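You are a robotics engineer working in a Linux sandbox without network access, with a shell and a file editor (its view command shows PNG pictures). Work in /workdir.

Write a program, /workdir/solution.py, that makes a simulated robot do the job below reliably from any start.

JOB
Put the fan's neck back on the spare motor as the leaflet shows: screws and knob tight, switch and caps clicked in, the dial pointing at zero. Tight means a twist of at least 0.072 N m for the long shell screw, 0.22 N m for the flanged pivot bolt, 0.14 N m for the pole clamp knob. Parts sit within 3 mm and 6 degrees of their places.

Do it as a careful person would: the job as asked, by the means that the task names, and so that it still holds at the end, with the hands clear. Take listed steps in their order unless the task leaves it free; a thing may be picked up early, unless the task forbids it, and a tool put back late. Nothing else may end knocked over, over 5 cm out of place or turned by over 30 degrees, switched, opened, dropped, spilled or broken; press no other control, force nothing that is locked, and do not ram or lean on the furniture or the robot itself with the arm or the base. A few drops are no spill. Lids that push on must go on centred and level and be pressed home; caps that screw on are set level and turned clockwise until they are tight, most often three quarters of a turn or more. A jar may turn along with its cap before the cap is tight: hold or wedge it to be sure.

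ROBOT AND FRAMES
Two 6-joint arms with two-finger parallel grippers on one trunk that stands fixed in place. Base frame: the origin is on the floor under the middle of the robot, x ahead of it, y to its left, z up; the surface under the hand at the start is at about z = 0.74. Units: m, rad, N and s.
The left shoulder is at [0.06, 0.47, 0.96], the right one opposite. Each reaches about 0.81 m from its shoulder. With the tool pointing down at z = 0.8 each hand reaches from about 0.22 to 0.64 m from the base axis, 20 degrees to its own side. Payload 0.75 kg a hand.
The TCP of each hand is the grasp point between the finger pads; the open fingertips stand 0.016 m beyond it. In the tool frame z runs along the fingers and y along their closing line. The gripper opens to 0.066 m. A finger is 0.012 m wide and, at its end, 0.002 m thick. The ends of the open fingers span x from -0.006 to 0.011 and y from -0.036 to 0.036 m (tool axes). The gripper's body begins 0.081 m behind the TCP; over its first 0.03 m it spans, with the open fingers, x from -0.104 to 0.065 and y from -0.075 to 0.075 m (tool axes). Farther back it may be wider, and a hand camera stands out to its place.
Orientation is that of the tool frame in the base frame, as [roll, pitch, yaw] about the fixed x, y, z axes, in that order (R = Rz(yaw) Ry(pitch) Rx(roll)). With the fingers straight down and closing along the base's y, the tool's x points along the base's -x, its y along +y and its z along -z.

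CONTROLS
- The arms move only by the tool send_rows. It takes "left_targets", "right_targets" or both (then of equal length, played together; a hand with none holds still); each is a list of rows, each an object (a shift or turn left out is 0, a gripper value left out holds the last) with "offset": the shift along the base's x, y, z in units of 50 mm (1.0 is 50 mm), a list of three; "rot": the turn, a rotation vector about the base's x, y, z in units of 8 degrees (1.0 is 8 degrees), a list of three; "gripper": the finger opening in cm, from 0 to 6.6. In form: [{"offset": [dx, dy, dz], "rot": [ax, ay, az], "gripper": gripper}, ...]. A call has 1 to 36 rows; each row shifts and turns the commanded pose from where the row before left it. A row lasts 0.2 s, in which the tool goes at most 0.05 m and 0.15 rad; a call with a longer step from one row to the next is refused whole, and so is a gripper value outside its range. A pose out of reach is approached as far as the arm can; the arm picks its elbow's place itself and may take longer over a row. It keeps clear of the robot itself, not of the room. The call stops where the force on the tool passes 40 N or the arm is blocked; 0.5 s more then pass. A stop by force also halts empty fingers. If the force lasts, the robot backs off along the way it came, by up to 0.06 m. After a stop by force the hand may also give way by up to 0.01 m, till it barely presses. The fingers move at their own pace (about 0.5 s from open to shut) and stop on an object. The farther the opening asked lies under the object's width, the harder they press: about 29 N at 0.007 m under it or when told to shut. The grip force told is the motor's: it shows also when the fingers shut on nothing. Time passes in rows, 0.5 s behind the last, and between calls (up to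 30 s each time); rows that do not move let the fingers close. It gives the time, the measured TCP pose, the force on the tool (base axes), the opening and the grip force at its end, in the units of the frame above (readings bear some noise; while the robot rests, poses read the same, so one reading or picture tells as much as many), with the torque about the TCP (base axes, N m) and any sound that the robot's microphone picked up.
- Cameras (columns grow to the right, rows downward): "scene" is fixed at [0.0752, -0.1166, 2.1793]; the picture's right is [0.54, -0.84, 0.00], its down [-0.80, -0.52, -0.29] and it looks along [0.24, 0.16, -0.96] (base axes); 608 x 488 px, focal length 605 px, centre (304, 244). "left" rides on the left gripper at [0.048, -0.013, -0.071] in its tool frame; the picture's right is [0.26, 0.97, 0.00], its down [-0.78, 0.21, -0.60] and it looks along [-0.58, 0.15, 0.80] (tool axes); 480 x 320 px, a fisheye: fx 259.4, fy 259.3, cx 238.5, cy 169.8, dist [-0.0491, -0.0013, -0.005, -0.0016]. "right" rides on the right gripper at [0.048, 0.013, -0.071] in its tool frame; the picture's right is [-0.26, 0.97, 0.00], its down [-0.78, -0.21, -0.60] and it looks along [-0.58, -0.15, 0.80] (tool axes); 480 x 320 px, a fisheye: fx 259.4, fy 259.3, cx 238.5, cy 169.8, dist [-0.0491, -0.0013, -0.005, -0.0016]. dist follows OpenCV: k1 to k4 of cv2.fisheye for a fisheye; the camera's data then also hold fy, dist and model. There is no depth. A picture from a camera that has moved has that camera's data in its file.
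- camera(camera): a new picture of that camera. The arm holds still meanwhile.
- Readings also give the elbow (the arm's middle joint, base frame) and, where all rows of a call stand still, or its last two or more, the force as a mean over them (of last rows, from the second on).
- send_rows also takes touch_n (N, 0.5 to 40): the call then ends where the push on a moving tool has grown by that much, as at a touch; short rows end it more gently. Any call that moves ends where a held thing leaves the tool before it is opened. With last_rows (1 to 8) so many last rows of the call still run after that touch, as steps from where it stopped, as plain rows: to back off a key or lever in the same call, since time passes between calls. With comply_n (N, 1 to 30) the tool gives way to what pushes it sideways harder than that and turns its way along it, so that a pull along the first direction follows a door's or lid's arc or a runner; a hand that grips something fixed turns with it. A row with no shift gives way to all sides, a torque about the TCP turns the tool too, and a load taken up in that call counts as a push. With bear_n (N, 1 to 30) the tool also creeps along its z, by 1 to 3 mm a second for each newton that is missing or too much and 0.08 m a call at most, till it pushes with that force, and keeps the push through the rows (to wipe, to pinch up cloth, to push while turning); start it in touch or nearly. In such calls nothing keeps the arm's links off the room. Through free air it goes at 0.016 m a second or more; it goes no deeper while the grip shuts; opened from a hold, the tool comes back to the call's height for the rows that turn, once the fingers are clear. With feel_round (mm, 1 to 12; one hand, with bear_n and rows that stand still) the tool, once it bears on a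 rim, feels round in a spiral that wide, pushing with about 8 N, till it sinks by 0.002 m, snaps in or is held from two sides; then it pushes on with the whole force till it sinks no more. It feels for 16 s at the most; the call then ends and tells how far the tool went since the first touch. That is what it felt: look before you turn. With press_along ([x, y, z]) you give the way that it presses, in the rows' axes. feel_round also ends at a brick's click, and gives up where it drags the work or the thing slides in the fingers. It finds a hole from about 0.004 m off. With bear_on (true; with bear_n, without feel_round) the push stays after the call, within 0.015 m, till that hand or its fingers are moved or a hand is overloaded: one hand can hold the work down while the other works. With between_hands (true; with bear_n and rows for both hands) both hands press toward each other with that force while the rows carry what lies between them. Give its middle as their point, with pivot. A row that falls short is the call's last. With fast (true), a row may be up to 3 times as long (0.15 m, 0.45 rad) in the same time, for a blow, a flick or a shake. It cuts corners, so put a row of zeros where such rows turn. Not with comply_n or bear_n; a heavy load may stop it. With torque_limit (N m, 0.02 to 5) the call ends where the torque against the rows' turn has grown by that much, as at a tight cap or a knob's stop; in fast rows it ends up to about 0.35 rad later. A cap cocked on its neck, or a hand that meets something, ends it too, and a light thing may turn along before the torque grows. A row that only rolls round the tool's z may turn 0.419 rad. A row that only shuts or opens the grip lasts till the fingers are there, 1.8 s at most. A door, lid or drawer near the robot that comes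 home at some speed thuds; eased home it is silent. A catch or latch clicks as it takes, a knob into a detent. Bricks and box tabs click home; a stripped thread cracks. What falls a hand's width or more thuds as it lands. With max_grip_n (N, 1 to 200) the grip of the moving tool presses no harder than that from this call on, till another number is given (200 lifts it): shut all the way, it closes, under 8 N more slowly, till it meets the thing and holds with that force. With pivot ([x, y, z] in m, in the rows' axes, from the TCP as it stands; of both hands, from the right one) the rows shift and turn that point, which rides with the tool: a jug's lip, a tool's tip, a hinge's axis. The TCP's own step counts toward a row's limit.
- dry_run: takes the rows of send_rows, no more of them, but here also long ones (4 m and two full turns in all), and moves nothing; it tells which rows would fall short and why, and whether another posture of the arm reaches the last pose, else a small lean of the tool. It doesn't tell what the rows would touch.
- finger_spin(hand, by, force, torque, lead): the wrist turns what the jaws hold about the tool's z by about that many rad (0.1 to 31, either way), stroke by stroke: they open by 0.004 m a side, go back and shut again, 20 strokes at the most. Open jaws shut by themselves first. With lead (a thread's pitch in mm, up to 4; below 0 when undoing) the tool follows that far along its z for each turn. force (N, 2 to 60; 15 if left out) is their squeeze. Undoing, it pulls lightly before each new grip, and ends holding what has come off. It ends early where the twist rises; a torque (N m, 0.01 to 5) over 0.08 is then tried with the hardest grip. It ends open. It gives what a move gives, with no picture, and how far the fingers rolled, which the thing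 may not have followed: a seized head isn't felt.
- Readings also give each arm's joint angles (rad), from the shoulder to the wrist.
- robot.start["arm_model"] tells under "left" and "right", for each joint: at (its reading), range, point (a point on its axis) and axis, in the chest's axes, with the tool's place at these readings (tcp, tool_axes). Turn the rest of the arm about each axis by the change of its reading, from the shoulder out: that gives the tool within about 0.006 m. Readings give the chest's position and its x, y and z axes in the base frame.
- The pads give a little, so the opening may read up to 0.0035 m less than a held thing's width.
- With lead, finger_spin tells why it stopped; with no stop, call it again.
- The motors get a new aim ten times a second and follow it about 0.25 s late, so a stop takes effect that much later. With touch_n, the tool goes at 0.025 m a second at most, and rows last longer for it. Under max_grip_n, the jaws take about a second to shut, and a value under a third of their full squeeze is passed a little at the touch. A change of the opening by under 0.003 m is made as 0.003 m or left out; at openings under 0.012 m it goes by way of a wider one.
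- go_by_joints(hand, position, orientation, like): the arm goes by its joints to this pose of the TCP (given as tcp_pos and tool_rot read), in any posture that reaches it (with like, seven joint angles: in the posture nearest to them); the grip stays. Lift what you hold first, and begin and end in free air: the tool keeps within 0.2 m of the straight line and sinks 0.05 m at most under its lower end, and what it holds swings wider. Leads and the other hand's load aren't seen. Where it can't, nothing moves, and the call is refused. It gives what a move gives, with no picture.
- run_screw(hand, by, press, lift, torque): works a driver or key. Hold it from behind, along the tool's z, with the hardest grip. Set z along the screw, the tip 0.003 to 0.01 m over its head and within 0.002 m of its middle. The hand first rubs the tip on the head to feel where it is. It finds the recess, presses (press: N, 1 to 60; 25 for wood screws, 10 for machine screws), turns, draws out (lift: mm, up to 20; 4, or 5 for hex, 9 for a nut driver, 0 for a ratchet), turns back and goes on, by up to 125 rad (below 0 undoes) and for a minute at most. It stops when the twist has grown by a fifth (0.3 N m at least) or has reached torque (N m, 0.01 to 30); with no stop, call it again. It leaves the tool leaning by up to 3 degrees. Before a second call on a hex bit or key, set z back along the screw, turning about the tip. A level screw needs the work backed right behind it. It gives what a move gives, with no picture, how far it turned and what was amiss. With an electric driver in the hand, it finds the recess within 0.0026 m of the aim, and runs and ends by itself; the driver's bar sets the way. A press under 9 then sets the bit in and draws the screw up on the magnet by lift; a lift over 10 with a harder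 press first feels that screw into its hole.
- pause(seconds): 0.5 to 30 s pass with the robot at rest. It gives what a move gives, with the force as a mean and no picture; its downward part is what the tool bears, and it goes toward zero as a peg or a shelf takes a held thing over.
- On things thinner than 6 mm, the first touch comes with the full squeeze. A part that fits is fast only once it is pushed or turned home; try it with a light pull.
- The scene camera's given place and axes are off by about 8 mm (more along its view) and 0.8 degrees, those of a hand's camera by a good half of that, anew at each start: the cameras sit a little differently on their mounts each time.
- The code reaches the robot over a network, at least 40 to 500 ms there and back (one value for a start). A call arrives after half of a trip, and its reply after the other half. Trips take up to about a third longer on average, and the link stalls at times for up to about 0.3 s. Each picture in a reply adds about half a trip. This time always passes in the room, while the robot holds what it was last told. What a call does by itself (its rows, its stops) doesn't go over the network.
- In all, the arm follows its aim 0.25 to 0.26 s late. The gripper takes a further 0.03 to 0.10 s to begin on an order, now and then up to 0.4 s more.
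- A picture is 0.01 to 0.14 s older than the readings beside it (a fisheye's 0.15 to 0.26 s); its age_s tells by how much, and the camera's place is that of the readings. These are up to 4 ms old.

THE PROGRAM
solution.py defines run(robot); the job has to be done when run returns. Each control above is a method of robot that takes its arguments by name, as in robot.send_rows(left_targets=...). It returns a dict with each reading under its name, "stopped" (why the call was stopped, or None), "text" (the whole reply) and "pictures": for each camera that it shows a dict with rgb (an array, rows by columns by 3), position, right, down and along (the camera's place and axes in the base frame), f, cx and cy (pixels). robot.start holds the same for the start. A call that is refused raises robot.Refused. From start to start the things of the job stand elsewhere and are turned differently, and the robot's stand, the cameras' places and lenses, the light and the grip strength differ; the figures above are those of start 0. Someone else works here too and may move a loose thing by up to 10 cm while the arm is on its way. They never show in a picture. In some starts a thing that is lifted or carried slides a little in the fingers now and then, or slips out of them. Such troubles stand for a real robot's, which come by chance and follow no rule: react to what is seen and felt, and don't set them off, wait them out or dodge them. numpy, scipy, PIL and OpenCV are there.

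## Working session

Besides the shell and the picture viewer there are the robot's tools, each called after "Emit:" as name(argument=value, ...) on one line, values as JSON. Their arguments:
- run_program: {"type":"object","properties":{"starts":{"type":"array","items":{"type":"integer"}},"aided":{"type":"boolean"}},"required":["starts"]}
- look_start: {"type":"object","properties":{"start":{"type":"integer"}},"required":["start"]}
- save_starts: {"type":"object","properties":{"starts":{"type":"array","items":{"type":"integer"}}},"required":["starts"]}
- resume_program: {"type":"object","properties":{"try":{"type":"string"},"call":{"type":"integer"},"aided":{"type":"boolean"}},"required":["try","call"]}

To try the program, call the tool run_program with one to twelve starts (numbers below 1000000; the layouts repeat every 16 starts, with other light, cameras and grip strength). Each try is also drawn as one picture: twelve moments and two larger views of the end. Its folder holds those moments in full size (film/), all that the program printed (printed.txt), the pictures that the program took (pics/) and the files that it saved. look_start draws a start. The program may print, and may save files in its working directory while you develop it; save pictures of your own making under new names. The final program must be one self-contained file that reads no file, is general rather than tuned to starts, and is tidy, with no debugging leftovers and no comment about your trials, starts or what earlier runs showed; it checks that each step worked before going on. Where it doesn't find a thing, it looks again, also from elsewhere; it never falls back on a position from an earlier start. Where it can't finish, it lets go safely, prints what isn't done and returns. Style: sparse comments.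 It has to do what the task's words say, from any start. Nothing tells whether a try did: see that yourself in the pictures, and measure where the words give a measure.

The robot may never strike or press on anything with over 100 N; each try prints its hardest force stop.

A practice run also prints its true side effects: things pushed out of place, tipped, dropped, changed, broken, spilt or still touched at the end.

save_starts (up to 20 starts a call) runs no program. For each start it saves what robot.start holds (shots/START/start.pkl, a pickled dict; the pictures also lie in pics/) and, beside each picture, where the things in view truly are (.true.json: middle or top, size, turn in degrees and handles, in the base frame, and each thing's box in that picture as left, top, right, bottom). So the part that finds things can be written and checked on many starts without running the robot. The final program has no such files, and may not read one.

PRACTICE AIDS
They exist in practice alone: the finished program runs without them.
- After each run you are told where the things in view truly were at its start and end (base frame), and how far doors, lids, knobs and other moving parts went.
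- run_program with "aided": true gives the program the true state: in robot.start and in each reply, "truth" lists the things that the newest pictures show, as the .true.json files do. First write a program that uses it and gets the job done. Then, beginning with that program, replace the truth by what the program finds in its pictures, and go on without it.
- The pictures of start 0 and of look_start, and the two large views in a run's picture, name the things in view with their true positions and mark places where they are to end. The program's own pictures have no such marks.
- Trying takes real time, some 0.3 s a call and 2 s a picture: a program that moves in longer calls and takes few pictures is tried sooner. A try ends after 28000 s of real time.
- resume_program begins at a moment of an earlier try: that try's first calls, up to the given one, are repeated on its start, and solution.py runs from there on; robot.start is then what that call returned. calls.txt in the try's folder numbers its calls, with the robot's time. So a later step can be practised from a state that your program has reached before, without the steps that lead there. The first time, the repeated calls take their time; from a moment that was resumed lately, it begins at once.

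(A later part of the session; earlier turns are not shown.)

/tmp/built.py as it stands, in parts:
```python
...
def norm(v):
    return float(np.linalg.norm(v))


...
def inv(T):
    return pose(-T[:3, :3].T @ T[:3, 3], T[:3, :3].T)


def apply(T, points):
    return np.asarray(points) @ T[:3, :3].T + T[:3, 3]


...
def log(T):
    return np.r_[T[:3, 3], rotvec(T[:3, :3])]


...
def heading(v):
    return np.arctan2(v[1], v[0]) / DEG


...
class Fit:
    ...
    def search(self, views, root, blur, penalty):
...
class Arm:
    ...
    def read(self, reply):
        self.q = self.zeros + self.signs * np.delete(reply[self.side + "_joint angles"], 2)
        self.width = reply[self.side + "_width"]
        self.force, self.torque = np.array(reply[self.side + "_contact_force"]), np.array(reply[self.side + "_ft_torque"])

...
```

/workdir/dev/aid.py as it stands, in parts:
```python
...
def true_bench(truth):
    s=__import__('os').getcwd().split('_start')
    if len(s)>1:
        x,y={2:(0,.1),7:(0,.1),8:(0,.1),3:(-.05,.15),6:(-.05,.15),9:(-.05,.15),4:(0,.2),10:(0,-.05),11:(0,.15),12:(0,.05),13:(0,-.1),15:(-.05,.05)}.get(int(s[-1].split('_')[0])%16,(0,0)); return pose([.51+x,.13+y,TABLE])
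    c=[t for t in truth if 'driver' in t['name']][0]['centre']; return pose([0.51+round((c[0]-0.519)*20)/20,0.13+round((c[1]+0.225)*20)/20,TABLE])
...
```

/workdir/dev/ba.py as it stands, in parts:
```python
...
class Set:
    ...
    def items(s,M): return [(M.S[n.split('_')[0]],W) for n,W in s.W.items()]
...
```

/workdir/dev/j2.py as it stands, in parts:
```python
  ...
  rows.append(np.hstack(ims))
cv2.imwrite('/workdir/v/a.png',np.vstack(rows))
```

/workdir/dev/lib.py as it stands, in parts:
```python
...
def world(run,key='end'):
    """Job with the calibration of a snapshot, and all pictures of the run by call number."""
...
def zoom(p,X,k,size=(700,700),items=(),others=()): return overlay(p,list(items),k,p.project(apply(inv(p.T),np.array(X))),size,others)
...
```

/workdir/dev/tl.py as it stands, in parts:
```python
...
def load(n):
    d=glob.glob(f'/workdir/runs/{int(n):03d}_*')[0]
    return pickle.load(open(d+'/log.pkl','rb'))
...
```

```bash
cd /workdir; cat src/d_arm.py
```

```text
# ---------------------------------------------------------------- an arm

DOWN = turn(EY, 180)
PAD = np.array([3.0, 0, 13.0]) * MM
TIP = np.array([0, 0, 15.4]) * MM
WIDEST = 66 * MM
REACH = 0.6
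# A joint hangs by SAG, trails its aim by PLAY in the way it last moved, and gives by 1 / STIFFNESS under a torque.
SAG = np.array([0, 20.0, 8.0, 0, 1.0, 0]) * 1e-3
PLAY = np.array([2.5, 15.0, 6.0, 3.0, 3.5, 3.0]) * 1e-3
LEEWAY = np.array([0.05, 0.003, 0.05, 0.05, 0.05, 0.05])
TICK = 1.6e-3
STIFFNESS = np.array([200.0, 430, 430, 100, 100, 50])
ROLL_STIFFNESS = 9.3
# Doubt about the arm's base, its joints' zeros and the camera's mount.
DOUBT = np.r_[np.array([20, 20, 7]) * MM, np.array([0.4, 0.4, 2, 0.6, 0.6, 0.6, 2.5, 2.5, 2.5]) * DEG, [3.5 * MM] * 3, [0.45 * DEG] * 3]
FINGERS = {side: finger_shape(side) for side in (1, -1)}
FAT_FINGERS = {side: finger_shape(side, 0.9) for side in (1, -1)}


class Trouble(Exception):
    """A step went otherwise than planned."""


def spun(axis, angles):
    """Rotations about one coordinate axis, as a stack of poses."""
    i, j = (axis + 1) % 3, (axis + 2) % 3
    T = np.zeros(np.shape(angles) + (4, 4)) + np.eye(4)
    T[..., i, i] = T[..., j, j] = np.cos(angles)
    T[..., j, i] = np.sin(angles)
    T[..., i, j] = -T[..., j, i]
    return T


def small_log(T):
    w = [T[..., 2, 1] - T[..., 1, 2], T[..., 0, 2] - T[..., 2, 0], T[..., 1, 0] - T[..., 0, 1]]
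    return np.concatenate([T[..., :3, 3], np.stack(w, -1) / 2], -1)


def lifted(T, height):
    return pose(EZ * height) @ T


def between(A, B, share):
    return pose(A[:3, 3] + share * (B[:3, 3] - A[:3, 3]), rot(share * rotvec(B[:3, :3] @ A[:3, :3].T)) @ A[:3, :3])


class Arm:
    """Kinematics, calibration and motion. Poses are true ones; joint values are as the motors read them."""

    def __init__(self, robot, side):
        self.robot, self.side = robot, side
        model, chest = robot.start["arm_model"][side], np.array(robot.start["chest position"])
        self.shoulder, elbow, wrist = np.array(model["point"])[[1, 3, 5]] + chest
        tool = pose(model["tcp"] + chest, np.array(model["tool_axes"]).T)
        self.links = norm(elbow - self.shoulder), norm(wrist - elbow), norm(tool[:3, 3] - wrist)
        self.forget()
        real = [0, 1, 3, 4, 5, 6]
        q = self.nominal_joints(tool)
        self.signs = np.sign((self.jacobian(q)[3:].T * np.array(model["axis"])[real]).sum(1))
        self.zeros = q - self.signs * np.array(model["at"])[real]
        self.limits = np.sort(self.zeros + self.signs * np.array(model["range"])[real].T, 0) + [[1], [-1]] * LEEWAY
        self.read(robot.start)
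        self.lens = Picture(robot.start["pictures"][side])
        self.mount = inv(self.nominal(self.q)) @ self.lens.T
        self.aim, self.way, self.lag = self.q, np.zeros(6), -SAG
        self.held, self.grasp, self.clicked = None, None, False

    # kinematics

    def chain(self, q):
        """Frames at the elbow, the wrist and the tool."""
        upper, fore, hand = (pose(EX * length) for length in self.links)
        elbow = pose(self.shoulder) @ spun(2, q[..., 0]) @ spun(1, q[..., 1]) @ upper
        wrist = elbow @ spun(1, q[..., 2]) @ fore
        return elbow, wrist, wrist @ spun(0, q[..., 3]) @ spun(1, q[..., 4]) @ spun(0, q[..., 5]) @ (hand @ spun(1, np.pi / 2))

    def nominal(self, q):
        return self.chain(q)[2]

    def nominal_joints(self, T):
        upper, fore, hand = self.links
        v = T[..., :3, 3] - hand * T[..., :3, 2] - self.shoulder
        waist = np.arctan2(v[..., 1], v[..., 0])
        elbow = np.arccos(np.clip(((v * v).sum(-1) - upper ** 2 - fore ** 2) / (2 * upper * fore), -1, 1))
        shoulder = -np.arctan2(v[..., 2], np.hypot(v[..., 0], v[..., 1])) - np.arctan2(fore * np.sin(elbow), upper + fore * np.cos(elbow))
        M = spun(1, -shoulder - elbow) @ spun(2, -waist) @ T @ spun(1, -np.pi / 2)
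        wrist = np.arctan2(M[..., 1, 0], -M[..., 2, 0]), np.arccos(np.clip(M[..., 0, 0], -1, 1)), np.arctan2(M[..., 0, 1], M[..., 0, 2])
        return np.stack([waist, shoulder, elbow, *wrist], -1)

    def base(self, errors):
        return pose(self.shoulder) @ exp(errors[:6]) @ pose(-self.shoulder)

    def true(self, q, errors=None):
        errors = self.errors if errors is None else errors
        return self.base(errors) @ self.nominal(q + errors[6:12])

    def joints(self, T):
        return self.nominal_joints(inv(self.base(self.errors)) @ T) - self.errors[6:12]

    def stretch(self, q):
        upper, fore, _ = self.links
        return np.sqrt(upper ** 2 + fore ** 2 + 2 * upper * fore * np.cos(q[..., 2]))

    def allows(self, q):
        within = ((q > self.limits[0]) & (q < self.limits[1])).all(-1)
        return within & (self.stretch(q) < REACH) & (self.stretch(q) > 0.17) & (q[..., 4] > 0.2) & (np.abs(q[..., [0, 3]]) < 1.9).all(-1)

    def jacobian(self, q, point=(0, 0, 0)):
        """How a point of the tool moves and turns with each joint, in the room's axes."""
        T = self.true(q + np.vstack([np.zeros(6), np.eye(6) * 1e-6])) @ pose(point)
        return adjoint(pose(R=T[0, :3, :3])) @ small_log(inv(T[0]) @ T[1:]).T / 1e-6

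    @property
    def tool(self):
        return self.true(self.q)

    # calibration

    def forget(self):
        self.errors, self.doubt, self.sightings = np.zeros(18), np.diag(DOUBT ** 2), []

    def eye(self, q, errors=None):
        """The camera's pose in the room, or without joint values in the tool's frame."""
        errors = self.errors if errors is None else errors
        mount = self.mount @ exp(errors[12:])
        return mount if q is None else self.true(q, errors) @ mount

    def eye_jacobian(self, q):
        back = np.linalg.inv(self.eye(q))
        return np.stack([small_log(back @ self.eye(q, self.errors + e)) for e in np.eye(18) * 1e-6], -1) / 1e-6

    def compare(self, picture, shape, T, others, carried=False, **search):
        """Fits a shape whose pose T is known, in the room or on the tool, within the doubt about the camera."""
        A, J = adjoint(inv(T) @ picture.T), self.eye_jacobian(None if carried else picture.q)
        return Fit(shape, T, A @ (2 * J @ self.doubt @ J.T + spread(0.4, 0.12)) @ A.T, [picture], others, **search)

    def learn(self, picture, T, fit, carried=False):
        """Takes a good fit as a measurement of where the camera truly is."""
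        if fit.count < 60 or fit.score < 0.27:
            return False
        q, A = None if carried else picture.q, adjoint(inv(fit.T) @ picture.T)
        information = 0.3 * A.T @ fit.information @ A
        information = np.linalg.solve(np.eye(6) + information @ spread(0.15, 0.05), information)
        self.sightings.append((q, self.eye(q) @ inv(picture.T) @ T @ inv(fit.T) @ picture.T, information))
        self.calibrate()
        self.place(picture)
        return True

    def recentre(self):
        """Shifts and turns all sightings so that the arm's base stands at its own place; returns that change."""
        change = inv(self.base(self.errors * np.isin(range(18), (0, 1, 5))))
        self.sightings = [(q, T if q is None else change @ T, information) for q, T, information in self.sightings]
        self.calibrate()
        return change

    def calibrate(self):
        groups = [[s for s in self.sightings if (s[0] is None) == carried] for carried in (False, True)]
        for _ in range(3):
            H, b = np.diag(DOUBT ** -2), -self.errors / DOUBT ** 2
            for group in filter(None, groups):
                q, seen, information = zip(*group)
                q = None if q[0] is None else np.array(q)
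                miss = small_log(np.linalg.inv(self.eye(q)) @ np.array(seen))
                J = np.broadcast_to(self.eye_jacobian(q), (len(miss), 6, 18))
                chi = np.einsum("ni,nij,nj->n", miss, information, miss)
                weighted = J.transpose(0, 2, 1) @ (np.array(information) / np.sqrt(1 + chi / 8)[:, None, None])
                H, b = H + (weighted @ J).sum(0), b + (weighted @ miss[..., None]).sum(0)[:, 0]
            self.doubt = np.linalg.inv(H)
            self.errors = self.errors + self.doubt @ b

    def place(self, picture):
        picture.T = self.eye(picture.q)
        back = inv(self.eye(None))
        picture.blockers[:2] = [(FAT_FINGERS[s], back @ pose(EY * s * picture.width / 2)) for s in (1, -1)]

    def picture(self):
        picture = Picture(self.robot.camera(camera=self.side)["pictures"][self.side])
        picture.q, picture.width, picture.arm = self.q, self.width, self
        self.place(picture)
        return picture

    def sight_fingers(self, picture):
        solids = [Hull(s.corners / MM + [0, side * picture.width / MM / 2, 0], i == 0)
                  for side in (1, -1) for i, s in enumerate(FINGERS[side].solids)]
        picture.blockers = []
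        fit = self.compare(picture, Shape(solids), self.true(picture.q), [], carried=True, **WIDE_SEARCH)
        self.learn(picture, self.true(picture.q), fit, carried=True)
        self.place(picture)
        return fit

    # motion

    def read(self, reply):
        self.q = self.zeros + self.signs * np.delete(reply[self.side + "_joint angles"], 2)
        self.width = reply[self.side + "_width"]
        self.force, self.torque = np.array(reply[self.side + "_contact_force"]), np.array(reply[self.side + "_ft_torque"])

    def aim_for(self, q, way=0):
        """The aim under which the joints come to rest at q, having moved a given way; the shoulder's load grows with reach."""
        load = np.ones(6)
        load[1] = (self.links[0] * np.cos(q[1]) + self.links[1] * np.cos(q[1] + q[2])) / 0.48
        return q + (self.lag + PLAY * way) * load

    def jump(self, q, mend=True):
        """Goes by the joints, after which the aim is known exactly, whereas rows let it drift."""
        T = self.nominal(q)
        angles = np.arctan2(T[2, 1], T[2, 2]), -np.arcsin(T[2, 0]), np.arctan2(T[1, 0], T[0, 0])
        like = np.insert((q - self.zeros) * self.signs, 2, 0)
        self.moved(q, self.robot.go_by_joints(hand=self.side, position=T[:3, 3].tolist(), orientation=np.array(angles).tolist(),
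                                              like=like.tolist()), mend)

    def moved(self, aim, reply, mend=True):
        self.read(reply)
        self.aim = aim
        self.clicked |= any(line.startswith("heard") and ("snap" in line or "click" in line) for line in reply["text"].splitlines())
        if reply["stopped"]:
            self.aim, self.way = self.q, np.zeros(6)
            if mend:
                with contextlib.suppress(self.robot.Refused):
                    self.jump(self.aim_for(self.q), mend=False)
            raise Trouble(f"the {self.side} arm was stopped")

    def play(self, aims, opening=None, fast=False):
        """Sends joint aims as rows."""
        steps = []
        for a, b in zip([self.aim, *aims], aims):
            way = log(inv(self.nominal(a)) @ self.nominal(b))
            steps += list(np.linspace(a, b, 2 + int(max(norm(way[:3]) / 0.048, norm(way[3:]) / (0.42 if fast else 0.145))))[1:])
        for first in range(0, len(steps), 36):
            part = np.array(steps[first:first + 36])
            T = self.nominal(np.vstack([self.aim, part]))
            rows = [{"offset": ((B[:3, 3] - A[:3, 3]) / 0.05).round(9).tolist(),
                     "rot": (rotvec(B[:3, :3] @ A[:3, :3].T) / (8 * DEG)).round(9).tolist()} for A, B in zip(T, T[1:])]
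            if opening is not None:
                rows[0]["gripper"] = float(np.clip(opening * 100, 0, 6.6))
            self.moved(part[-1], self.robot.send_rows(**{self.side + "_targets": rows}, fast=fast))

    def follow(self, path, opening=None, rest=0, free=True):
        """Moves the joints along a path. In free air, what they fall short by is made up for in later moves."""
        aims, start = [], self.q
        for before, q in zip([start, *path], path):
            self.way = np.clip(self.way + (q - before) / 0.0005, -1, 1)
            aims.append(self.aim_for(q, self.way))
        self.play(aims + aims[-1:] * rest, opening)
        if free:
            short = (path[-1] - self.q) * (np.abs(self.q - start) > 0.006)
            self.lag = np.clip(self.lag + 0.2 * short, -SAG - PLAY, -SAG + PLAY)

    def nudge(self, step, relax=False, ticks=1):
        """A small step of some joints; one that sticks gets a further tick each time. Relaxed, the others don't creep."""
        way = np.sign(step)
        change = way * np.maximum(way * (self.aim_for(self.q + step, 0.85 * way) - self.aim), ticks * TICK)
        if relax:
            change = np.where(way, change, self.aim_for(self.q) - self.aim)
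        self.way = np.where(way, way, self.way * (not relax))
        try:
            self.jump(self.aim + change)
        except self.robot.Refused as e:
            note("refused", e)
            self.play([self.aim + change])

    def grip(self, opening):
        self.play([self.aim], opening)

    def roll(self, by, point=TIP):
        """Rolls the hand clockwise about the line from the wrist through a point of the tool."""
        axis = unit(point + EZ * self.links[2])
        q = self.joints(self.tool @ np.array([about(point, axis * a) for a in np.linspace(0, by, 2 + int(abs(by) / 0.34))]))
        self.play(list(self.aim + np.unwrap(q, axis=0)[1:] - q[0]), fast=True)

    def twist(self):
        """The torque with which the hand rolls clockwise, from how far it trails its aim."""
        return (self.aim[5] - self.q[5]) * ROLL_STIFFNESS

    def paced(self, a, b):
        """A straight way in joint space, cut into rows."""
        shares = np.linspace(0, 1, 41)
        T = self.nominal(a + shares[:, None] * (b - a))
        steps = small_log(np.linalg.inv(T[:-1]) @ T[1:])
        time = np.r_[0, np.cumsum(np.maximum(np.linalg.norm(steps[:, :3], axis=1) / 0.032, np.linalg.norm(steps[:, 3:], axis=1) / 0.1))]
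        return list(a + np.interp(np.linspace(0, time[-1], int(time[-1]) + 2)[1:], time, shares)[:, None] * (b - a))

    def glide(self, T, pace=6 * MM, **how):
        """Moves the tool in a straight line."""
        start = self.tool
        way = log(inv(start) @ T)
        n = 1 + int(max(norm(way[:3]) / pace, norm(way[3:]) / 0.08))
        path = self.joints(np.array([between(start, T, (i + 1) / n) for i in range(n)]))
        if (self.stretch(path) > REACH + 4 * MM).any() or np.abs(np.diff([self.q, *path], axis=0)).max() > 1:
            raise Trouble("that lies out of reach")
        self.follow(list(path), **how)

    def settle(self, T, point=PAD, within=0.45 * MM, height=None, tries=9):
        """Sets the wrist so that the shoulder alone, in going down, takes a point of the tool to its place in T.

        With a tolerance for the height, the elbow takes it there instead, which it does in finer steps.
        """
        joints = [1 if height is None else 2, 3, 4, 5]
        for left in range(tries, -1, -1):
            miss = apply(T, point) - apply(self.tool, point)
            twist = rotvec(T[:3, :3] @ self.tool[:3, :3].T)[2]
            J = self.jacobian(self.q, point)[[0, 1, 2, 5]]
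            if height is not None and abs(miss[2]) < height:
                miss[2] = 0
            step, A = np.zeros(6), J[:, joints]
            step[joints] = np.linalg.solve(A.T @ A + 0.01 ** 2 * np.eye(4), A.T @ np.r_[miss, twist])
            off = np.abs(step) * np.r_[0, 0, 0, np.linalg.norm(J[:2, 3:5], axis=0), 0.045] / within
            off[2] = 0 if height is None else abs(miss[2]) / height
            if off.max() < 1 or not left:
                return
            step *= off >= 1
            if 0 < abs(step[3]) < 0.005:
                step[0], step[3] = step[3] * (J[:2, 3] @ J[:2, 0]) / (J[:2, 0] @ J[:2, 0]), 0
            self.nudge(step, relax=True)

    def trim(self, T, point=PAD, within=1 * MM):
        """Brings all joints to their values for T, till a point of the tool is in its place."""
        for _ in range(6):
            step = self.joints(T) - self.q
            if norm(apply(T, point) - apply(self.tool, point)) < within or np.abs(step).max() < 1.5 * TICK:
                return
            self.nudge(step * (np.abs(step) > 1.5 * TICK), relax=True)

    def draw_out(self, height, step):
        """Lifts a thing out of a narrow hole, each joint aiming only a little ahead, so that it doesn't wedge."""
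        T = self.tool
        for _ in range(40):
            risen = max(self.height(T), 0)
            if risen > height:
                return
            way = self.joints(lifted(T, 1.2 * risen + step)) - self.q
            self.nudge(way * (np.abs(way) > TICK), relax=True)
            note("sink", self, T, PAD)
        raise Trouble("it sticks in its hole")

    def rise(self, height, point=PAD):
        """Lifts the tool by the shoulder alone."""
        T = lifted(self.tool, height)
        for _ in range(6):
            if self.height(T, point) < -0.25 * height:
                self.nudge(np.eye(6)[1] * self.height(T, point) / -self.jacobian(self.q, point)[2, 1], ticks=2)

    def height(self, T, point=PAD):
        return (apply(self.tool, point) - apply(T, point))[2]

    def bears(self):
        return self.force[2] > 8

    def dip(self, T, point=PAD, ticks=1):
        """Lowers the tool by the shoulder till it bears or is down at T; tells how far above T it is then."""
        for _ in range(14):
            left = self.height(T, point)
            if left < 0.6 * MM or self.bears():
                break
            self.nudge(np.eye(6)[1] * min(left, 3 * MM) / -self.jacobian(self.q, point)[2, 1], ticks=ticks)
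            note("sink", self, T, point)
        return self.height(T, point)
```

```bash
cd /workdir; W=170 dev/L 035_start101 "key dial" | head -90
```

```text
(no output)
```

```bash
cd /workdir; W=170 dev/L 035_start104 "key dial" | head -40
```

```text
(no output)
```

```bash
cd /workdir; cat dev/L; grep -n "dial" runs/035_start101/log.txt | head -20 | cut -c1-200
```

```text
#!/bin/bash
# L run from to [exclude]
sed -n "/${2:-.}/,/${3:-STEP end}/p" /workdir/runs/$1/log.txt | sed 's/.*Fz-\?[0-9]*;//' | grep -v "${4:-settled}" | cut -c1-${W:-170}
20:83 200s seen dial True est-true 0.5,0.4,0.3 tilt 0/0 yaw 99/-80.0
399:1500 2073s STEP dial real 3062 cpu 109
400:1500 2073s route dial 1.56 right via tilt 8 slope -0 w 34 open 41
401:1506 2084s refine dial n 248 score 0.52 moved 0.2,-0.7,-0.0 0.0,0.2,1.5 est-true 0.6,-0.3,0.3 tilt 0/0 yaw 101/-80.0
404:1517 2097s grasp dial n 301 score 0.32 moved 0.3,0.2,-0.5 1.7,-0.2,-0.7 est-true 0.7,0.3,-0.8 tilt 2/0 yaw 100/-80.0
406:   s 1.8,0.1,2.7 Fz4;   s 1.9,0.1,0.7 Fz5;   s 1.9,0.1,0.7 Fz6;   s 1.8,-0.1,0.6 Fz8;1529 2112s refine dial n 329 score 0.49 moved -1.0,-0.5,-0.0 0.0,0.0,0.6 est-true 0.0,-0.4,0.4 tilt 0/0 yaw 136
407:1529 2112s route dial 0.06 left direct tilt 0 slope 0 w 6 open 13
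408:1534 2124s refine dial n 324 score 0.44 moved 0.1,-0.9,0.4 -0.9,0.1,0.7 est-true 0.1,-1.3,0.9 tilt 1/0 yaw 136/-45.0
411:1545 2135s grasp dial n 218 score 0.35 moved -0.7,0.9,-0.1 2.3,2.6,0.0 est-true -0.1,0.5,0.0 tilt 3/0 yaw 137/-44.0
412:1548 2139s grasp dial n 218 score 0.43 moved -0.0,0.5,-0.2 -3.6,-0.4,0.6 est-true 0.5,0.1,-0.5 tilt 4/3 yaw 90/-91.0
417:1569 2159s refine dial n 325 score 0.42 moved 0.2,0.7,-0.6 -0.2,0.6,0.0 est-true -0.2,0.5,-0.6 tilt 1/0 yaw 90/-92.0
418:1569 2159s refine dial n 325 score 0.43 moved 0.3,0.6,-0.8 -0.5,1.3,-0.0 est-true -0.2,0.4,-0.8 tilt 2/0 yaw 90/-92.0
421:1586 2179s route dial 0.09 left direct tilt 1 slope -1 w 6 open 13
422:1589 2183s refine dial n 327 score 0.42 moved 1.1,-0.6,-0.0 -0.3,0.2,-1.8 est-true 0.8,-0.1,-0.6 tilt 1/0 yaw 88/-95.0
425:1601 2195s grasp dial n 222 score 0.41 moved 0.0,0.0,-0.0 -1.4,-0.2,0.6 est-true 0.5,0.9,-0.6 tilt 2/1 yaw 89/-92.0
426:1604 2197s grasp dial n 223 score 0.40 moved 0.0,0.0,-0.0 -0.4,0.1,0.2 est-true 0.9,0.7,0.7 tilt 1/1 yaw 90/-91.0
431:1627 2219s refine dial n 324 score 0.41 moved -0.5,0.5,-1.0 -0.1,0.4,-0.2 est-true 0.6,-0.1,-0.8 tilt 0/0 yaw 90/-92.0
432:1627 2219s refine dial n 324 score 0.43 moved -0.6,0.4,-1.7 -1.6,0.6,-0.9 est-true 0.6,-0.2,-1.5 tilt 2/0 yaw 89/-92.0
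435:1644 2239s route dial 0.07 left direct tilt 0 slope -0 w 6 open 13
436:1647 2242s refine dial n 291 score 0.45 moved 0.2,-0.0,-0.0 -0.1,0.3,-2.2 est-true -0.2,-0.1,-0.9 tilt 1/0 yaw 87/-95.0
```

```bash
cd /workdir; W=150 dev/L 035_start101 "STEP dial" "xxx" "settled\|route\|gripped" | head -40; echo; W=150 dev/L 035_start104 "STEP dial" | head -40
```

```text
1500 2073s STEP dial real 3062 cpu 109
1506 2084s refine dial n 248 score 0.52 moved 0.2,-0.7,-0.0 0.0,0.2,1.5 est-true 0.6,-0.3,0.3 tilt 0/0 yaw 101/-80.0
1517 2097s grasp dial n 301 score 0.32 moved 0.3,0.2,-0.5 1.7,-0.2,-0.7 est-true 0.7,0.3,-0.8 tilt 2/0 yaw 100/-80.0
1529 2112s refine dial n 329 score 0.49 moved -1.0,-0.5,-0.0 0.0,0.0,0.6 est-true 0.0,-0.4,0.4 tilt 0/0 yaw 136/-45.0
1534 2124s refine dial n 324 score 0.44 moved 0.1,-0.9,0.4 -0.9,0.1,0.7 est-true 0.1,-1.3,0.9 tilt 1/0 yaw 136/-45.0
1545 2135s grasp dial n 218 score 0.35 moved -0.7,0.9,-0.1 2.3,2.6,0.0 est-true -0.1,0.5,0.0 tilt 3/0 yaw 137/-44.0
1548 2139s grasp dial n 218 score 0.43 moved -0.0,0.5,-0.2 -3.6,-0.4,0.6 est-true 0.5,0.1,-0.5 tilt 4/3 yaw 90/-91.0
1548 2139s refine upper shell n 277 score 0.54 moved 0.4,1.8,-0.1 0.1,-0.2,-0.1 est-true -0.6,1.0,0.3 tilt 0/0 yaw -0/-91.0
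1560 2151s inserted 0.9,0.1,0.8 rot 0.1,-0.2,-0.1 F -2.9,2.6,10.4 w 6.8 z 137.3
1565 2155s inserted 0.8,0.8,-1.2 rot 0.4,-0.1,-0.2 F -6.5,4.4,9.5 w 7.0 z 135.3
1569 2159s refine dial n 325 score 0.42 moved 0.2,0.7,-0.6 -0.2,0.6,0.0 est-true -0.2,0.5,-0.6 tilt 1/0 yaw 90/-92.0
1569 2159s refine dial n 325 score 0.43 moved 0.3,0.6,-0.8 -0.5,1.3,-0.0 est-true -0.2,0.4,-0.8 tilt 2/0 yaw 90/-92.0
1583 2175s inserted 1.1,-2.4,-0.4 rot -0.7,-1.1,-0.1 F -4.9,4.4,6.1 w 0.0 z 144.5
1589 2183s refine dial n 327 score 0.42 moved 1.1,-0.6,-0.0 -0.3,0.2,-1.8 est-true 0.8,-0.1,-0.6 tilt 1/0 yaw 88/-95.0
1601 2195s grasp dial n 222 score 0.41 moved 0.0,0.0,-0.0 -1.4,-0.2,0.6 est-true 0.5,0.9,-0.6 tilt 2/1 yaw 89/-92.0
1604 2197s grasp dial n 223 score 0.40 moved 0.0,0.0,-0.0 -0.4,0.1,0.2 est-true 0.9,0.7,0.7 tilt 1/1 yaw 90/-91.0
1604 2197s refine upper shell n 291 score 0.54 moved 0.7,-0.4,0.1 -0.0,-0.1,0.0 est-true 0.1,0.6,0.5 tilt 0/0 yaw -0/-91.0
1616 2209s inserted 0.4,-0.1,2.0 rot 0.3,-0.0,-0.3 F 4.5,-5.3,9.3 w 6.8 z 138.3
1623 2215s inserted 0.5,1.0,-0.4 rot 0.5,-0.1,-0.3 F -1.2,0.9,6.8 w 7.0 z 135.9
1627 2219s refine dial n 324 score 0.41 moved -0.5,0.5,-1.0 -0.1,0.4,-0.2 est-true 0.6,-0.1,-0.8 tilt 0/0 yaw 90/-92.0
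1627 2219s refine dial n 324 score 0.43 moved -0.6,0.4,-1.7 -1.6,0.6,-0.9 est-true 0.6,-0.2,-1.5 tilt 2/0 yaw 89/-92.0
1641 2235s inserted 2.5,-1.1,-0.4 rot -0.8,-1.0,-0.1 F 3.1,-4.2,7.6 w 0.0 z 144.6
1647 2242s refine dial n 291 score 0.45 moved 0.2,-0.0,-0.0 -0.1,0.3,-2.2 est-true -0.2,-0.1,-0.9 tilt 1/0 yaw 87/-95.0
1660 2255s grasp dial n 215 score 0.45 moved -0.0,-0.6,-0.0 -1.8,0.2,0.7 est-true 0.9,0.6,0.2 tilt 2/1 yaw 88/-92.0
1663 2257s grasp dial n 215 score 0.45 moved 0.0,-0.1,-0.0 0.1,0.2,0.4 est-true 0.6,0.3,-0.1 tilt 0/2 yaw 90/-91.0
1663 2257s refine upper shell n 292 score 0.56 moved -0.3,-0.2,-0.1 -0.2,-0.0,-0.0 est-true -0.2,0.3,0.4 tilt 0/0 yaw -0/-91.0
1669 2264s inserted -0.0,-0.2,0.1 rot -0.2,0.2,-0.2 F 4.6,-4.4,12.0 w 6.8 z 137.8
1674 2268s inserted 0.2,0.2,-1.3 rot -0.1,0.1,-0.4 F -9.6,9.8,3.9 w 6.8 z 136.4
1678 2272s refine dial n 323 score 0.43 moved -0.4,0.2,-0.7 -0.2,0.4,-0.5 est-true -0.6,0.5,-0.6 tilt 1/0 yaw 89/-92.0
1678 2272s refine dial n 323 score 0.45 moved 0.8,-2.7,-6.9 -0.5,-1.2,0.1 est-true 0.7,-2.4,-6.8 tilt 1/0 yaw 90/-92.0
1692 2288s inserted -0.4,0.4,-0.6 rot -0.1,-0.4,-0.3 F -8.6,8.0,5.2 w 0.0 z 144.4
1698 2295s refine dial n 279 score 0.44 moved 0.7,-0.5,0.1 -0.1,0.3,-1.9 est-true 0.1,-0.1,-0.5 tilt 1/0 yaw 87/-95.0
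1706 2303s grasp dial n 224 score 0.41 moved 0.0,0.2,-0.1 -0.6,-0.1,0.2 est-true 0.3,0.3,-0.2 tilt 1/1 yaw 88/-93.0
1709 2306s grasp dial n 225 score 0.45 moved 0.0,0.0,-0.0 -0.1,-0.0,0.1 est-true 0.5,-0.9,0.4 tilt 0/1 yaw 90/-91.0
1709 2306s refine upper shell n 284 score 0.55 moved -0.4,-0.9,0.1 -0.1,-0.1,0.1 est-true -0.6,-0.6,0.5 tilt 0/0 yaw -0/-90.0
1727 2322s inserted 0.5,1.4,0.7 rot 0.4,-0.2,0.2 F -5.4,5.1,8.1 w 6.8 z 137.9
1734 2329s inserted 0.8,1.7,-1.4 rot 0.5,-0.2,0.2 F -0.6,0.4,7.0 w 6.8 z 135.8
1738 2332s refine dial n 325 score 0.41 moved -0.4,1.3,-1.2 0.1,0.2,0.5 est-true 0.1,-0.3,-0.9 tilt 0/0 yaw 90/-91.0
1738 2332s refine dial n 325 score 0.37 moved -0.2,0.5,-2.1 3.1,2.1,1.7 est-true 0.3,-1.1,-1.8 tilt 3/0 yaw 92/-91.0
1752 2348s inserted 1.0,-0.8,-0.3 rot -0.7,-0.6,0.0 F -12.0,10.1,6.0 w 0.0 z 144.9

1478 1893s STEP dial real 2969 cpu 86
1478 1893s route dial 1.56 right via tilt 0 slope -0 w 34 open 41
1483 1906s refine dial n 323 score 0.38 moved 0.4,0.4,-0.0 -0.6,0.2,0.5 est-true 0.7,0.6,0.4 tilt 1/0 yaw 175/-5.0
1490 1914s gripped 1.4,0.2,0.3 rot 0.2,-0.2,0.0 F -12.2,-7.1,3.3 w 32.5 z 21.2
1492 1915s grasp dial n 280 score 0.42 moved -0.1,-0.5,0.1 -0.8,0.7,0.3 est-true 1.0,0.4,0.4 tilt 2/0 yaw 175/-5.0
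1506 1934s refine dial n 306 score 0.62 moved -0.3,0.6,-0.0 -0.0,0.0,-0.8 est-true -0.3,0.7,0.4 tilt 0/0 yaw -91/90.0
1506 1934s route dial 0.15 left direct tilt 0 slope -0 w 6 open 13
1511 1946s refine dial n 310 score 0.48 moved 0.8,-0.0,-0.2 -0.2,0.1,1.5 est-true 0.5,0.7,0.2 tilt 0/0 yaw -89/90.0
1519 1953s gripped -0.2,0.6,0.4 rot 0.3,0.0,0.2 F 2.4,-4.4,6.2 w 7.0 z 31.2
1521 1955s grasp dial n 180 score 0.50 moved 0.1,-0.5,0.1 -1.2,-0.7,-0.2 est-true 0.5,0.4,0.1 tilt 2/0 yaw -89/91.0
1524 1963s grasp dial n 179 score 0.62 moved 0.0,0.1,-0.0 0.3,0.1,1.8 est-true 0.6,0.7,-0.0 tilt 1/1 yaw 92/-90.0
1524 1963s refine upper shell n 308 score 0.60 moved 0.9,1.1,-0.1 0.0,-0.1,-0.6 est-true 0.0,0.2,0.8 tilt 0/0 yaw -1/-91.0
1540 1978s inserted 0.6,0.7,0.7 rot 0.4,0.0,0.4 F 4.2,-2.4,8.6 w 7.0 z 139.1
1543 1980s TEXT heard: snap
1544 1981s inserted 0.0,1.0,-1.0 rot 0.5,0.1,0.4 F -5.9,3.7,2.6 w 7.0 z 137.5
1547 1984s RESULT dial est-true 0.1,-0.0,0.6 tilt 0/0 yaw 89/-92.0
1549 1988s STEP end real 3087 cpu 90
```

```bash
cd /workdir; grep -c "heard" runs/035_start101/log.txt; grep -o "[0-9]* [0-9]*s TEXT.*" runs/035_start101/log.txt | cut -c1-150; sed -n 413,417p runs/035_start101/log.txt | cut -c1-700; tail -25 runs/035_start101/printed.txt | cut -c1-200; ls runs/035_start101
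```

```text
3
245 422s TEXT heard: snap
990 1393s TEXT stopped in row 11 (left hand): the held thing left the tool; the commanded pose is now the measured one
1032 1468s TEXT stopped in row 16 (left hand): the held thing left the tool; the commanded pose is now the measured one
1309 1826s TEXT heard: snap
1343 1866s TEXT heard: snap
1548 2139s refine upper shell n 277 score 0.54 moved 0.4,1.8,-0.1 0.1,-0.2,-0.1 est-true -0.6,1.0,0.3 tilt 0/0 yaw -0/-91.0
1551 2143s settled 0.4,0.0,4.8 rot -0.4,-0.6,-0.1 F 4.8,-4.8,-0.2 w 6.8 z 147.8
   s 1.2,-0.2,6.3 Fz2;   s 1.1,-0.0,5.3 Fz2;   s 1.2,-0.2,5.3 Fz6;   s 0.4,0.6,0.4 Fz-0;   s 0.5,-0.4,3.4 Fz5;   s 0.1,-0.1,2.3 Fz6;   s 0.5,-0.4,2.3 Fz7;   s 0.5,-0.4,2.3 Fz8;   s 0.5,-0.4,2.3 Fz10;1560 2151s inserted 0.9,0.1,0.8 rot 0.1,-0.2,-0.1 F -2.9,2.6,10.4 w 6.8 z 137.3
   p 137.3 Fz18;   p 136.3 Fz22;   p 135.3 Fz25;   p 135.9 Fz35;1565 2155s inserted 0.8,0.8,-1.2 rot 0.4,-0.1,-0.2 F -6.5,4.4,9.5 w 7.0 z 135.3
1569 2159s refine dial n 325 score 0.42 moved 0.2,0.7,-0.6 -0.2,0.6,0.0 est-true -0.2,0.5,-0.6 tilt 1/0 yaw 90/-92.0
et('mark',s.n)>CFG.get('calls',260): raise SystemExit('limit')
                                                                                             ^^^^^^^^^^^^^^^^^^^^^^^^^
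SystemExit: limit

calls.pkl
calls.txt
film
film.png
log.txt
ov
pics
printed.txt
solution.py
state_bolt.pkl
state_bush.pkl
state_cap.pkl
state_capacitor.pkl
state_dial.pkl
state_drive_bolt.pkl
state_drive_screw1.pkl
state_drive_screw2.pkl
state_end.pkl
state_knob.pkl
state_lower.pkl
state_ring.pkl
state_screw1.pkl
state_screw2.pkl
state_sleeve.pkl
state_switch.pkl
state_terminal.pkl
state_turn_bolt.pkl
state_turn_knob.pkl
state_turn_screw1.pkl
state_turn_screw2.pkl
state_upper.pkl
state_washer.pkl
```

```bash
cd /workdir; cat dev/hooks.py | head -150
```

```text
import pickle,time,os,traceback,re
np.set_printoptions(linewidth=220,suppress=True,precision=1)
cv2.setNumThreads(1)
class Spy:
    def __init__(s,r,n=0): s.r=r; s.start=r.start; s.Refused=r.Refused; s.n=n; s.last=r.start; s.truth=r.start.get('truth'); s.f=open('calls.pkl','wb'); pickle.dump((n,'start',{},r.start),s.f)
    def merge(s,new):
        if new: s.truth=[t for t in s.truth or [] if t['name'] not in [u['name'] for u in new]]+list(new)
    def __getattr__(s,name):
        if name.startswith('__'): raise AttributeError(name)
        def call(**k):
            if time.time()-T0>CFG.get('limit',2400) or s.n-CFG.get('mark',s.n)>CFG.get('calls',260): raise SystemExit('limit')
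            r=getattr(s.r,name)(**k); s.n+=1; s.merge(r.get('truth'))
            pickle.dump((s.n,name,k,{a:b for a,b in r.items() if a!='truth' or name=='camera'}),s.f)
            if 'clock' in r:
                s.last=r; t=[l for l in r['text'].split('\n') if l and not re.match(r'(head pan|left_|right_|chest|clock|truth|stops so|left joints allow|right joints allow)',l)]
                if t: say('TEXT',*t)
            return r
        return call
LOGF=None; SPY=None; JOB=None; T0=time.time()
def fmt(v): return ','.join('%.1f'%x for x in np.ravel(v))
def say(*w):
    print(SPY.n,'%.0fs'%SPY.last['clock'],*[fmt(x) if isinstance(x,np.ndarray) else '%.2f'%x if isinstance(x,float) else x for x in w],file=LOGF,flush=True)
def crop(p,part,T,name,others=()):
    X=apply(inv(p.T)@T,part.shape.middle[None]); k=min(6,150/(max(part.shape.radius*1.1,0.03)/norm(X)*260)); c=p.project(X)[0]
    M=np.array([[-k,0,150+k*c[0]],[0,-k,150+k*c[1]]]); im=cv2.warpAffine(p.rgb[:,:,::-1].copy(),M,(300,300),flags=cv2.INTER_CUBIC); E=p.visible(part.shape,T,list(others),3)
    for q in (p.trace(E,T)[0]@M[:,:2].T+M[:,2] if len(E) else ()): cv2.circle(im,tuple(np.round(q*8).astype(int)),5,(255,255,0),-1,cv2.LINE_AA,3)
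    cv2.putText(im,'%d %s'%(SPY.n,name),(3,14),0,0.5,(0,255,0),1); cv2.imwrite('ov/%04d_%s.jpg'%(SPY.n,name.replace(' ','_')),im)
def true_of(part):
    if not SPY.truth: return None
    if part is JOB.driver: return [t for t in SPY.truth if 'driver' in t['name']]
    key=[k for k,p in JOB.parts.items() if p is part][0]; c=[t for t in SPY.truth if NAMES.get(t['name'],'screw' if 'shell screw' in t['name'] else '')==key.rstrip('12')]
    return c
def off_truth(part,T):
    c=true_of(part)
    if not c: return ''
    m=apply(true_bench(SPY.truth)@inv(JOB.bench.T)@T,part.shape.middle); t=min(c,key=lambda t:norm(m-t['centre']))
    return 'est-true %s tilt %.0f/%s yaw %.0f/%s'%(fmt((m-t['centre'])*1000),angle(T[:3,2],EZ),t['tilt'],heading(T[:3,0]),t['yaw'])
def note(what,*a):
    if what in('refine','grasp'):
        part,pics,fit=a[:3]; T=a[3] if len(a)>3 else part.T; m=part.shape.middle
        say(what,part.name,'n',fit.count,'score',fit.score,'moved',(apply(fit.T,m)-apply(T,m))*1000,rotvec(fit.T[:3,:3]@T[:3,:3].T)/DEG,off_truth(part,fit.T),*a[4:])
        crop(pics[-1],part,fit.T,what+' '+part.name,JOB.things(part))
    elif what in('settled','gripped','sink','press','inserted'):
        arm,T,pt=a; d=apply(arm.tool,pt)-apply(T,pt); j=arm.jacobian(arm.q,pt)[:3,1]
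        if what=='settled': d[:2]-=j[:2]/j[2]*d[2]
        if what in('sink','press'): return print('   %s %s Fz%.0f;'%(what[0],fmt(d*1000) if what=='sink' else '%.1f'%((arm.tool[2,3]-TABLE)*1000),arm.force[2]),end='',file=LOGF)
        say(what,d*1000,'rot',rotvec(arm.tool[:3,:3]@T[:3,:3].T)/DEG,'F',arm.force,'w %.1f z %.1f'%(arm.width*1000,(arm.tool[2,3]-TABLE)*1000))
    elif what=='shot': CFG.get('extra') and crop(a[0].picture(),a[1],a[1].T,'shot '+a[1].name,JOB.things(a[1]))
    elif what in('found','fingers','screw'): pass
    elif what=='route':
        part,take,stops=a; say(what,part.name,float(take.cost),*([take.arm.side,'via' if stops else 'direct','tilt %.0f slope %.0f w %.0f open %.0f'%(angle(take.tool[:3,2],-EZ),take.tool[2,1]/DEG,part.widths[take.grip]*1e3,take.opening*1e3)] if take.arm else []))
    elif what=='key': CFG['key']=a[0]
    elif what=='snapshot': snapshot(a[0])
    elif what=='stroke':
        arm,pt=a[:2]; a=(0,*a); key=CFG['key']; part=JOB.parts[key]; c=true_of(part); t=min(c,key=lambda t:norm((true_bench(SPY.truth)@inv(JOB.bench.T)@part.T)[:3,3]-t['centre'])) if c else {}
        say(what,'q5 %.2f w %.1f Fz %.0f'%(arm.q[5],arm.width*1000,arm.force[2]),(apply(arm.tool,pt)-apply(JOB.seat_of(key),EZ*SEATS[key].thread.head))*1000,'tw %.2f'%arm.twist(),t.get('centre'),t.get('yaw'),*[' '.join('%d'%round(x) for x in v) for v in a[3:]])
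    elif what=='picture':
        arm=a[0]
        if CFG.get('extra') and arm.held is not None:
            p=arm.picture(); crop(p,arm.held,arm.tool@arm.grasp,'at '+arm.held.name,JOB.things()); say('held',off_truth(arm.held,arm.tool@arm.grasp))
    else: say(what,*a)
ARMKEYS=('errors','doubt','sightings','aim','way','lag','grasp')
def snapshot(key):
    J=JOB; pickle.dump(dict(n=SPY.n,start=SPY.start,truth=SPY.truth,bench=J.bench.T,driver=J.driver.T,memo=(J.meeting,J.collar_grip,{k:p.wound for k,p in J.parts.items()}),leaflet=J.leaflet.T,busy=J.arms.index(J.busy or J.arms[0]),parts={k:(p.T,p.sure,p.fitted) for k,p in J.parts.items()},arms=[{k:getattr(a,k) for k in ARMKEYS} for a in J.arms],held=[[k for k,p in dict(J.parts,driver=J.driver).items() if p is a.held] for a in J.arms]),open('state_%s.pkl'%key,'wb'))
    CFG['mark']=SPY.n; say('STEP',key,'real %.0f cpu %.0f'%(time.time()-T0,time.process_time()))
def _locked(old):
    import fcntl,ctypes
    def new(self,pictures,*a):
        with open('/tmp/locate%d.lock'%(os.getpid()%2),'w') as f:
            fcntl.flock(f,fcntl.LOCK_EX); r=old(self,pictures,*a)
            for p in (pictures if isinstance(pictures,list) else a[0]): p.maps={}
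            ctypes.CDLL(None).malloc_trim(0); return r
    return new
for _n in('locate','register'): setattr(Search,_n,_locked(getattr(Search,_n)))
def begin(robot):
    global LOGF,SPY,JOB
    CFG.update(CFG.get('by',{}).get(int(os.getcwd().split('start')[-1].split('_')[0]),{}))
    os.makedirs('ov',exist_ok=True); LOGF=open('log.txt','w'); SPY=Spy(robot)
    if CFG.get('state'):
        S=pickle.load(open('/workdir/runs/%s/state_%s.pkl'%CFG['state'],'rb')); SPY.start=S['start']; SPY.n=S['n']; SPY.truth=S.get('truth'); SPY.merge(robot.start.get('truth'))
    JOB=Job(SPY)
    if CFG.get('state'):
        JOB.bench.T=S['bench']; JOB.driver.T=S.get('driver',JOB.bench.T@DRIVER_HOLE)
        JOB.leaflet.T,JOB.leaflet.sure,JOB.busy=S['leaflet'],True,JOB.arms[S['busy']]
        for k,v in S['parts'].items(): JOB.parts[k].T,JOB.parts[k].sure,JOB.parts[k].fitted=v
        for a,d in zip(JOB.arms,S['arms']): a.__dict__.update(d); a.read(robot.start)
        for a,h in zip(JOB.arms,S['held']): a.held=dict(JOB.parts,driver=JOB.driver)[h[0]] if h else None
        if len(S.get('memo') or ())==3:
            JOB.meeting,JOB.collar_grip,w=S['memo']
            for k in w: JOB.parts[k].wound=w[k]
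    return JOB
def run(robot):
    job=begin(robot)
    try: main(job)
    except (Exception,SystemExit): say(traceback.format_exc()); print(traceback.format_exc()[-200:])
    snapshot('end'); SPY.f.close()
```

```bash
cd /workdir/dev; cat lib.py | head -60; cat > g6.py <<'E'
import pickle,sys,glob,re
import numpy as np
for d in sorted(glob.glob('/workdir/runs/%s_start*'%sys.argv[1])):
    S=pickle.load(open(d+'/state_end.pkl','rb')); L=open(d+'/log.txt').read()
    seg=L[L.find('STEP dial'):] if 'STEP dial' in L else ''
    print(d.split('start')[-1],'snap' if 'snap' in seg else '----',*['%s %s %s/%s;'%(t['name'][-8:],np.round(np.array(t['centre'])[2:]*1000,1),t['yaw'],t['tilt']) for t in S['truth'] if re.search(sys.argv[2],t['name'])])
E
python g6.py 035 "switch|dial|upper"
```

```text
import glob,re,sys,time,pickle,json,os
sys.path.insert(0,'/workdir/dev')
def source(): return re.sub(r'~(?=-?\d)','',''.join(open(f).read() for f in sorted(glob.glob('/workdir/src/[a-y]_*.py'))))
open('/tmp/built.py','w').write(source()); exec(compile(source(),'/tmp/built.py','exec'))
def note(*a): pass
from tl import ld,tagged,grid,lab,show
np.set_printoptions(linewidth=220,suppress=True,precision=2)
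class Stub:
    class Refused(Exception): pass
    def __init__(s,start): s.start=start; s.next=None
    def camera(s,camera): return {'pictures':{camera:s.next}}
def replay(arm,d):
    arm.robot.next=d; arm.width=d['read'][arm.side+'_width']; return arm.picture()
def overlay(p,items,k=2,crop=None,size=None,others=()):
    uv=[p.trace(p.visible(sh,T,[it for j,it in enumerate(items) if j!=i]+list(others),1.5 if k>4 else 3),T)[0] for i,(sh,T) in enumerate(items)]
    uv=np.vstack(uv) if uv else np.zeros((0,2))
    H,W=p.rgb.shape[:2]; c=np.array([(W-1)/2,(H-1)/2]) if crop is None else np.array(crop); size=size or (int(W*k),int(H*k))
    M=np.array([[-k,0,size[0]/2+k*c[0]],[0,-k,size[1]/2+k*c[1]]],float)
    im=cv2.warpAffine(p.rgb[:,:,::-1].copy(),M,size,flags=cv2.INTER_CUBIC)
    for q in uv@M[:,:2].T+M[:,2]: cv2.circle(im,tuple(np.round(q*8).astype(int)),6,(255,255,0),-1,cv2.LINE_AA,3)
    return im
exec(open('/workdir/dev/aid.py').read())
def shot(s):
    d=pickle.load(open(f'/workdir/shots/{s}/start.pkl','rb')); T={}
    for k in ('scene','left','right'):
        for t in json.load(open(f'/workdir/shots/{s}/pics/000_{k}.true.json'))['things']: T[t['name']]=t
    return d,list(T.values())
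def calls(run):
    f=open(glob.glob('/workdir/runs/'+run)[0]+'/calls.pkl','rb'); L=[]
    try:
        while True: L.append(pickle.load(f))
    except (EOFError,pickle.UnpicklingError): return L
def world(run,key='end'):
    """Job with the calibration of a snapshot, and all pictures of the run by call number."""
    d=glob.glob('/workdir/runs/'+run)[0]; S=pickle.load(open(f'{d}/state_{key}.pkl','rb')); job=Job(Stub(S['start'])); job.bench.T=S['bench']
    for k,v in S['parts'].items(): job.parts[k].T,job.parts[k].sure,job.parts[k].fitted=(*v,False)[:3]
    job.leaflet.T=S.get('leaflet'); job.driver.T=S.get('driver',job.bench.T@DRIVER_HOLE); job.truth=S.get('truth')
    for a,x in zip(job.arms,S['arms']): a.__dict__.update(x)
    P={}
    for n,name,k,r in calls(run):
        if name=='camera' and k['camera']!='scene':
            a=job.arms[k['camera']=='right']; a.read(last); a.robot.next=r['pictures'][a.side]; P[n]=a.picture(); P[n].truth=r.get('truth')
        elif 'clock' in r: last=r
    return job,P
def zoom(p,X,k,size=(700,700),items=(),others=()): return overlay(p,list(items),k,p.project(apply(inv(p.T),np.array(X))),size,others)
def rec(s):
    job,P=world(f'02[12]_start{s}'); job.truth=pickle.load(open(glob.glob(f'/workdir/runs/02[12]_start{s}')[0]+'/state_end.pkl','rb'))['truth']; return job,list(P.values())
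def cases(run,what=None):
    """Yields (job in the recorded state, case, latest picture of the arm)."""
    L=calls(run); job=Job(Stub(L[0][3])); pics={}
    for n,name,k,r in L:
        if name=='camera': pics[n]=(k['camera'],r['pictures'][k['camera']],last,r.get('truth'))
        elif 'clock' in r: last=r
    def pic(n):
        side,d,last,tr=pics[n]; a=job.arms[side=='right']; a.read(last); a.robot.next=d; p=a.picture(); p.truth=tr; p.n=n
        if a.held is not None: p.blockers.append((a.held.shape,inv(a.eye(None))@a.grasp))
        return p
    job.pic,job.pics=pic,pics; job.s=int(run.split('start')[1])
    for c in pickle.load(open(f'/workdir/cases/{run}.pkl','rb')):
        if what and c['what'] not in what: continue
100 snap ck shell [834.] -92.0/0; d switch [827.] -92.0/0; ter dial [858.] -92.0/0;
101 ---- ck shell [834.] -90.0/0; d switch [827.] 178.0/0; ter dial [892.] -94.0/0;
102 ---- ck shell [834.] -91.0/0; d switch [827.] 90.0/0; ter dial [858.] -92.0/0;
103 snap ck shell [834.] -89.0/0; d switch [827.] -90.0/0; ter dial [858.] -90.0/0;
104 snap ck shell [834.] -91.0/0; d switch [827.] -91.0/0; ter dial [858.] -92.0/0;
107 snap ck shell [834.] -90.0/0; d switch [827.] -89.0/0; ter dial [858.] -90.0/0;
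108 ---- ck shell [834.] -89.0/0; d switch [827.] 92.0/0; ter dial [858.] -88.0/0;
109 ---- d switch [827.] 179.0/0; ck shell [834.] -91.0/0; ter dial [751.] 38.0/0;
111 ---- ck shell [834.] -90.0/0; d switch [827.] 90.0/0; ter dial [858.] -90.0/0;
97 ---- ck shell [834.] -91.0/0; d switch [827.] 0.0/0; ter dial [868.] -91.0/2;
98 ---- ck shell [834.] -91.0/0; d switch [827.] 90.0/0; ter dial [858.] -88.0/0;
99 snap ck shell [834.] -90.0/0; d switch [827.] -90.0/0; ter dial [858.] -91.0/0;
```

```bash
cd /workdir; grep -n -A8 "def switch_shape\|def dial_shape" src/b_shapes.py; cd dev; cat > w1.py <<'E'
from lib import *
ims=[]
for s in sys.argv[1:]:
    job,P=world('035_start'+s,'switch'); part=job.parts['switch']; S=pickle.load(open('/workdir/runs/035_start%s/state_switch.pkl'%s,'rb'))
    n0=S['n']; k=0
    for n,p in P.items():
        if n0<n<n0+70 and p.truth and k<4:
            t=[t for t in p.truth if 'switch' in t['name']]
            if not t: continue
            t=t[0]; X=apply(job.bench.T@inv(true_bench(job.truth)),np.array(t['centre'])); d=norm(X-p.T[:3,3])
            if d>0.16: continue
            im=zoom(p,X,d*32,(330,330)); cv2.putText(im,'%s/%d y%s t%s cam%.0f'%(s,n,t['yaw'],t['tilt'],heading(p.T[:3,3]-X)),(3,14),0,0.5,(0,255,0),1); ims.append(im); k+=1
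    while k<4: ims.append(np.zeros((330,330,3),np.uint8)); k+=1
cv2.imwrite('/workdir/v/a.png',np.vstack([np.hstack(ims[i:i+4]) for i in range(0,len(ims),4)]))
E
export OMP_NUM_THREADS=1 OPENBLAS_NUM_THREADS=1; python w1.py 100 101 102 104
```

```text
126:def switch_shape():
127-    side, height = 27.5, 27.7
128-    return Shape([box(side, side, (0, height)), tube(2.9, height, 61.5)])
129-
130-
131:def dial_shape():
132-    deck = 12.6
133-    stripe = outline([(x, y, 23) for x, y in ((4.5, -1.4), (16, -1.4), (16, 1.4), (4.5, 1.4))])
134-    return Shape([tube(17.0, 0, deck), box(32.7, 6.4, (deck, 22.9))], [stripe])
135-
136-
137-def bush_shape():
138-    neck, hole = 6.3, 3.2
139-    return Shape([tube(4.9, 0, neck, hole), tube(8.0, neck, 17.8, hole)])
```

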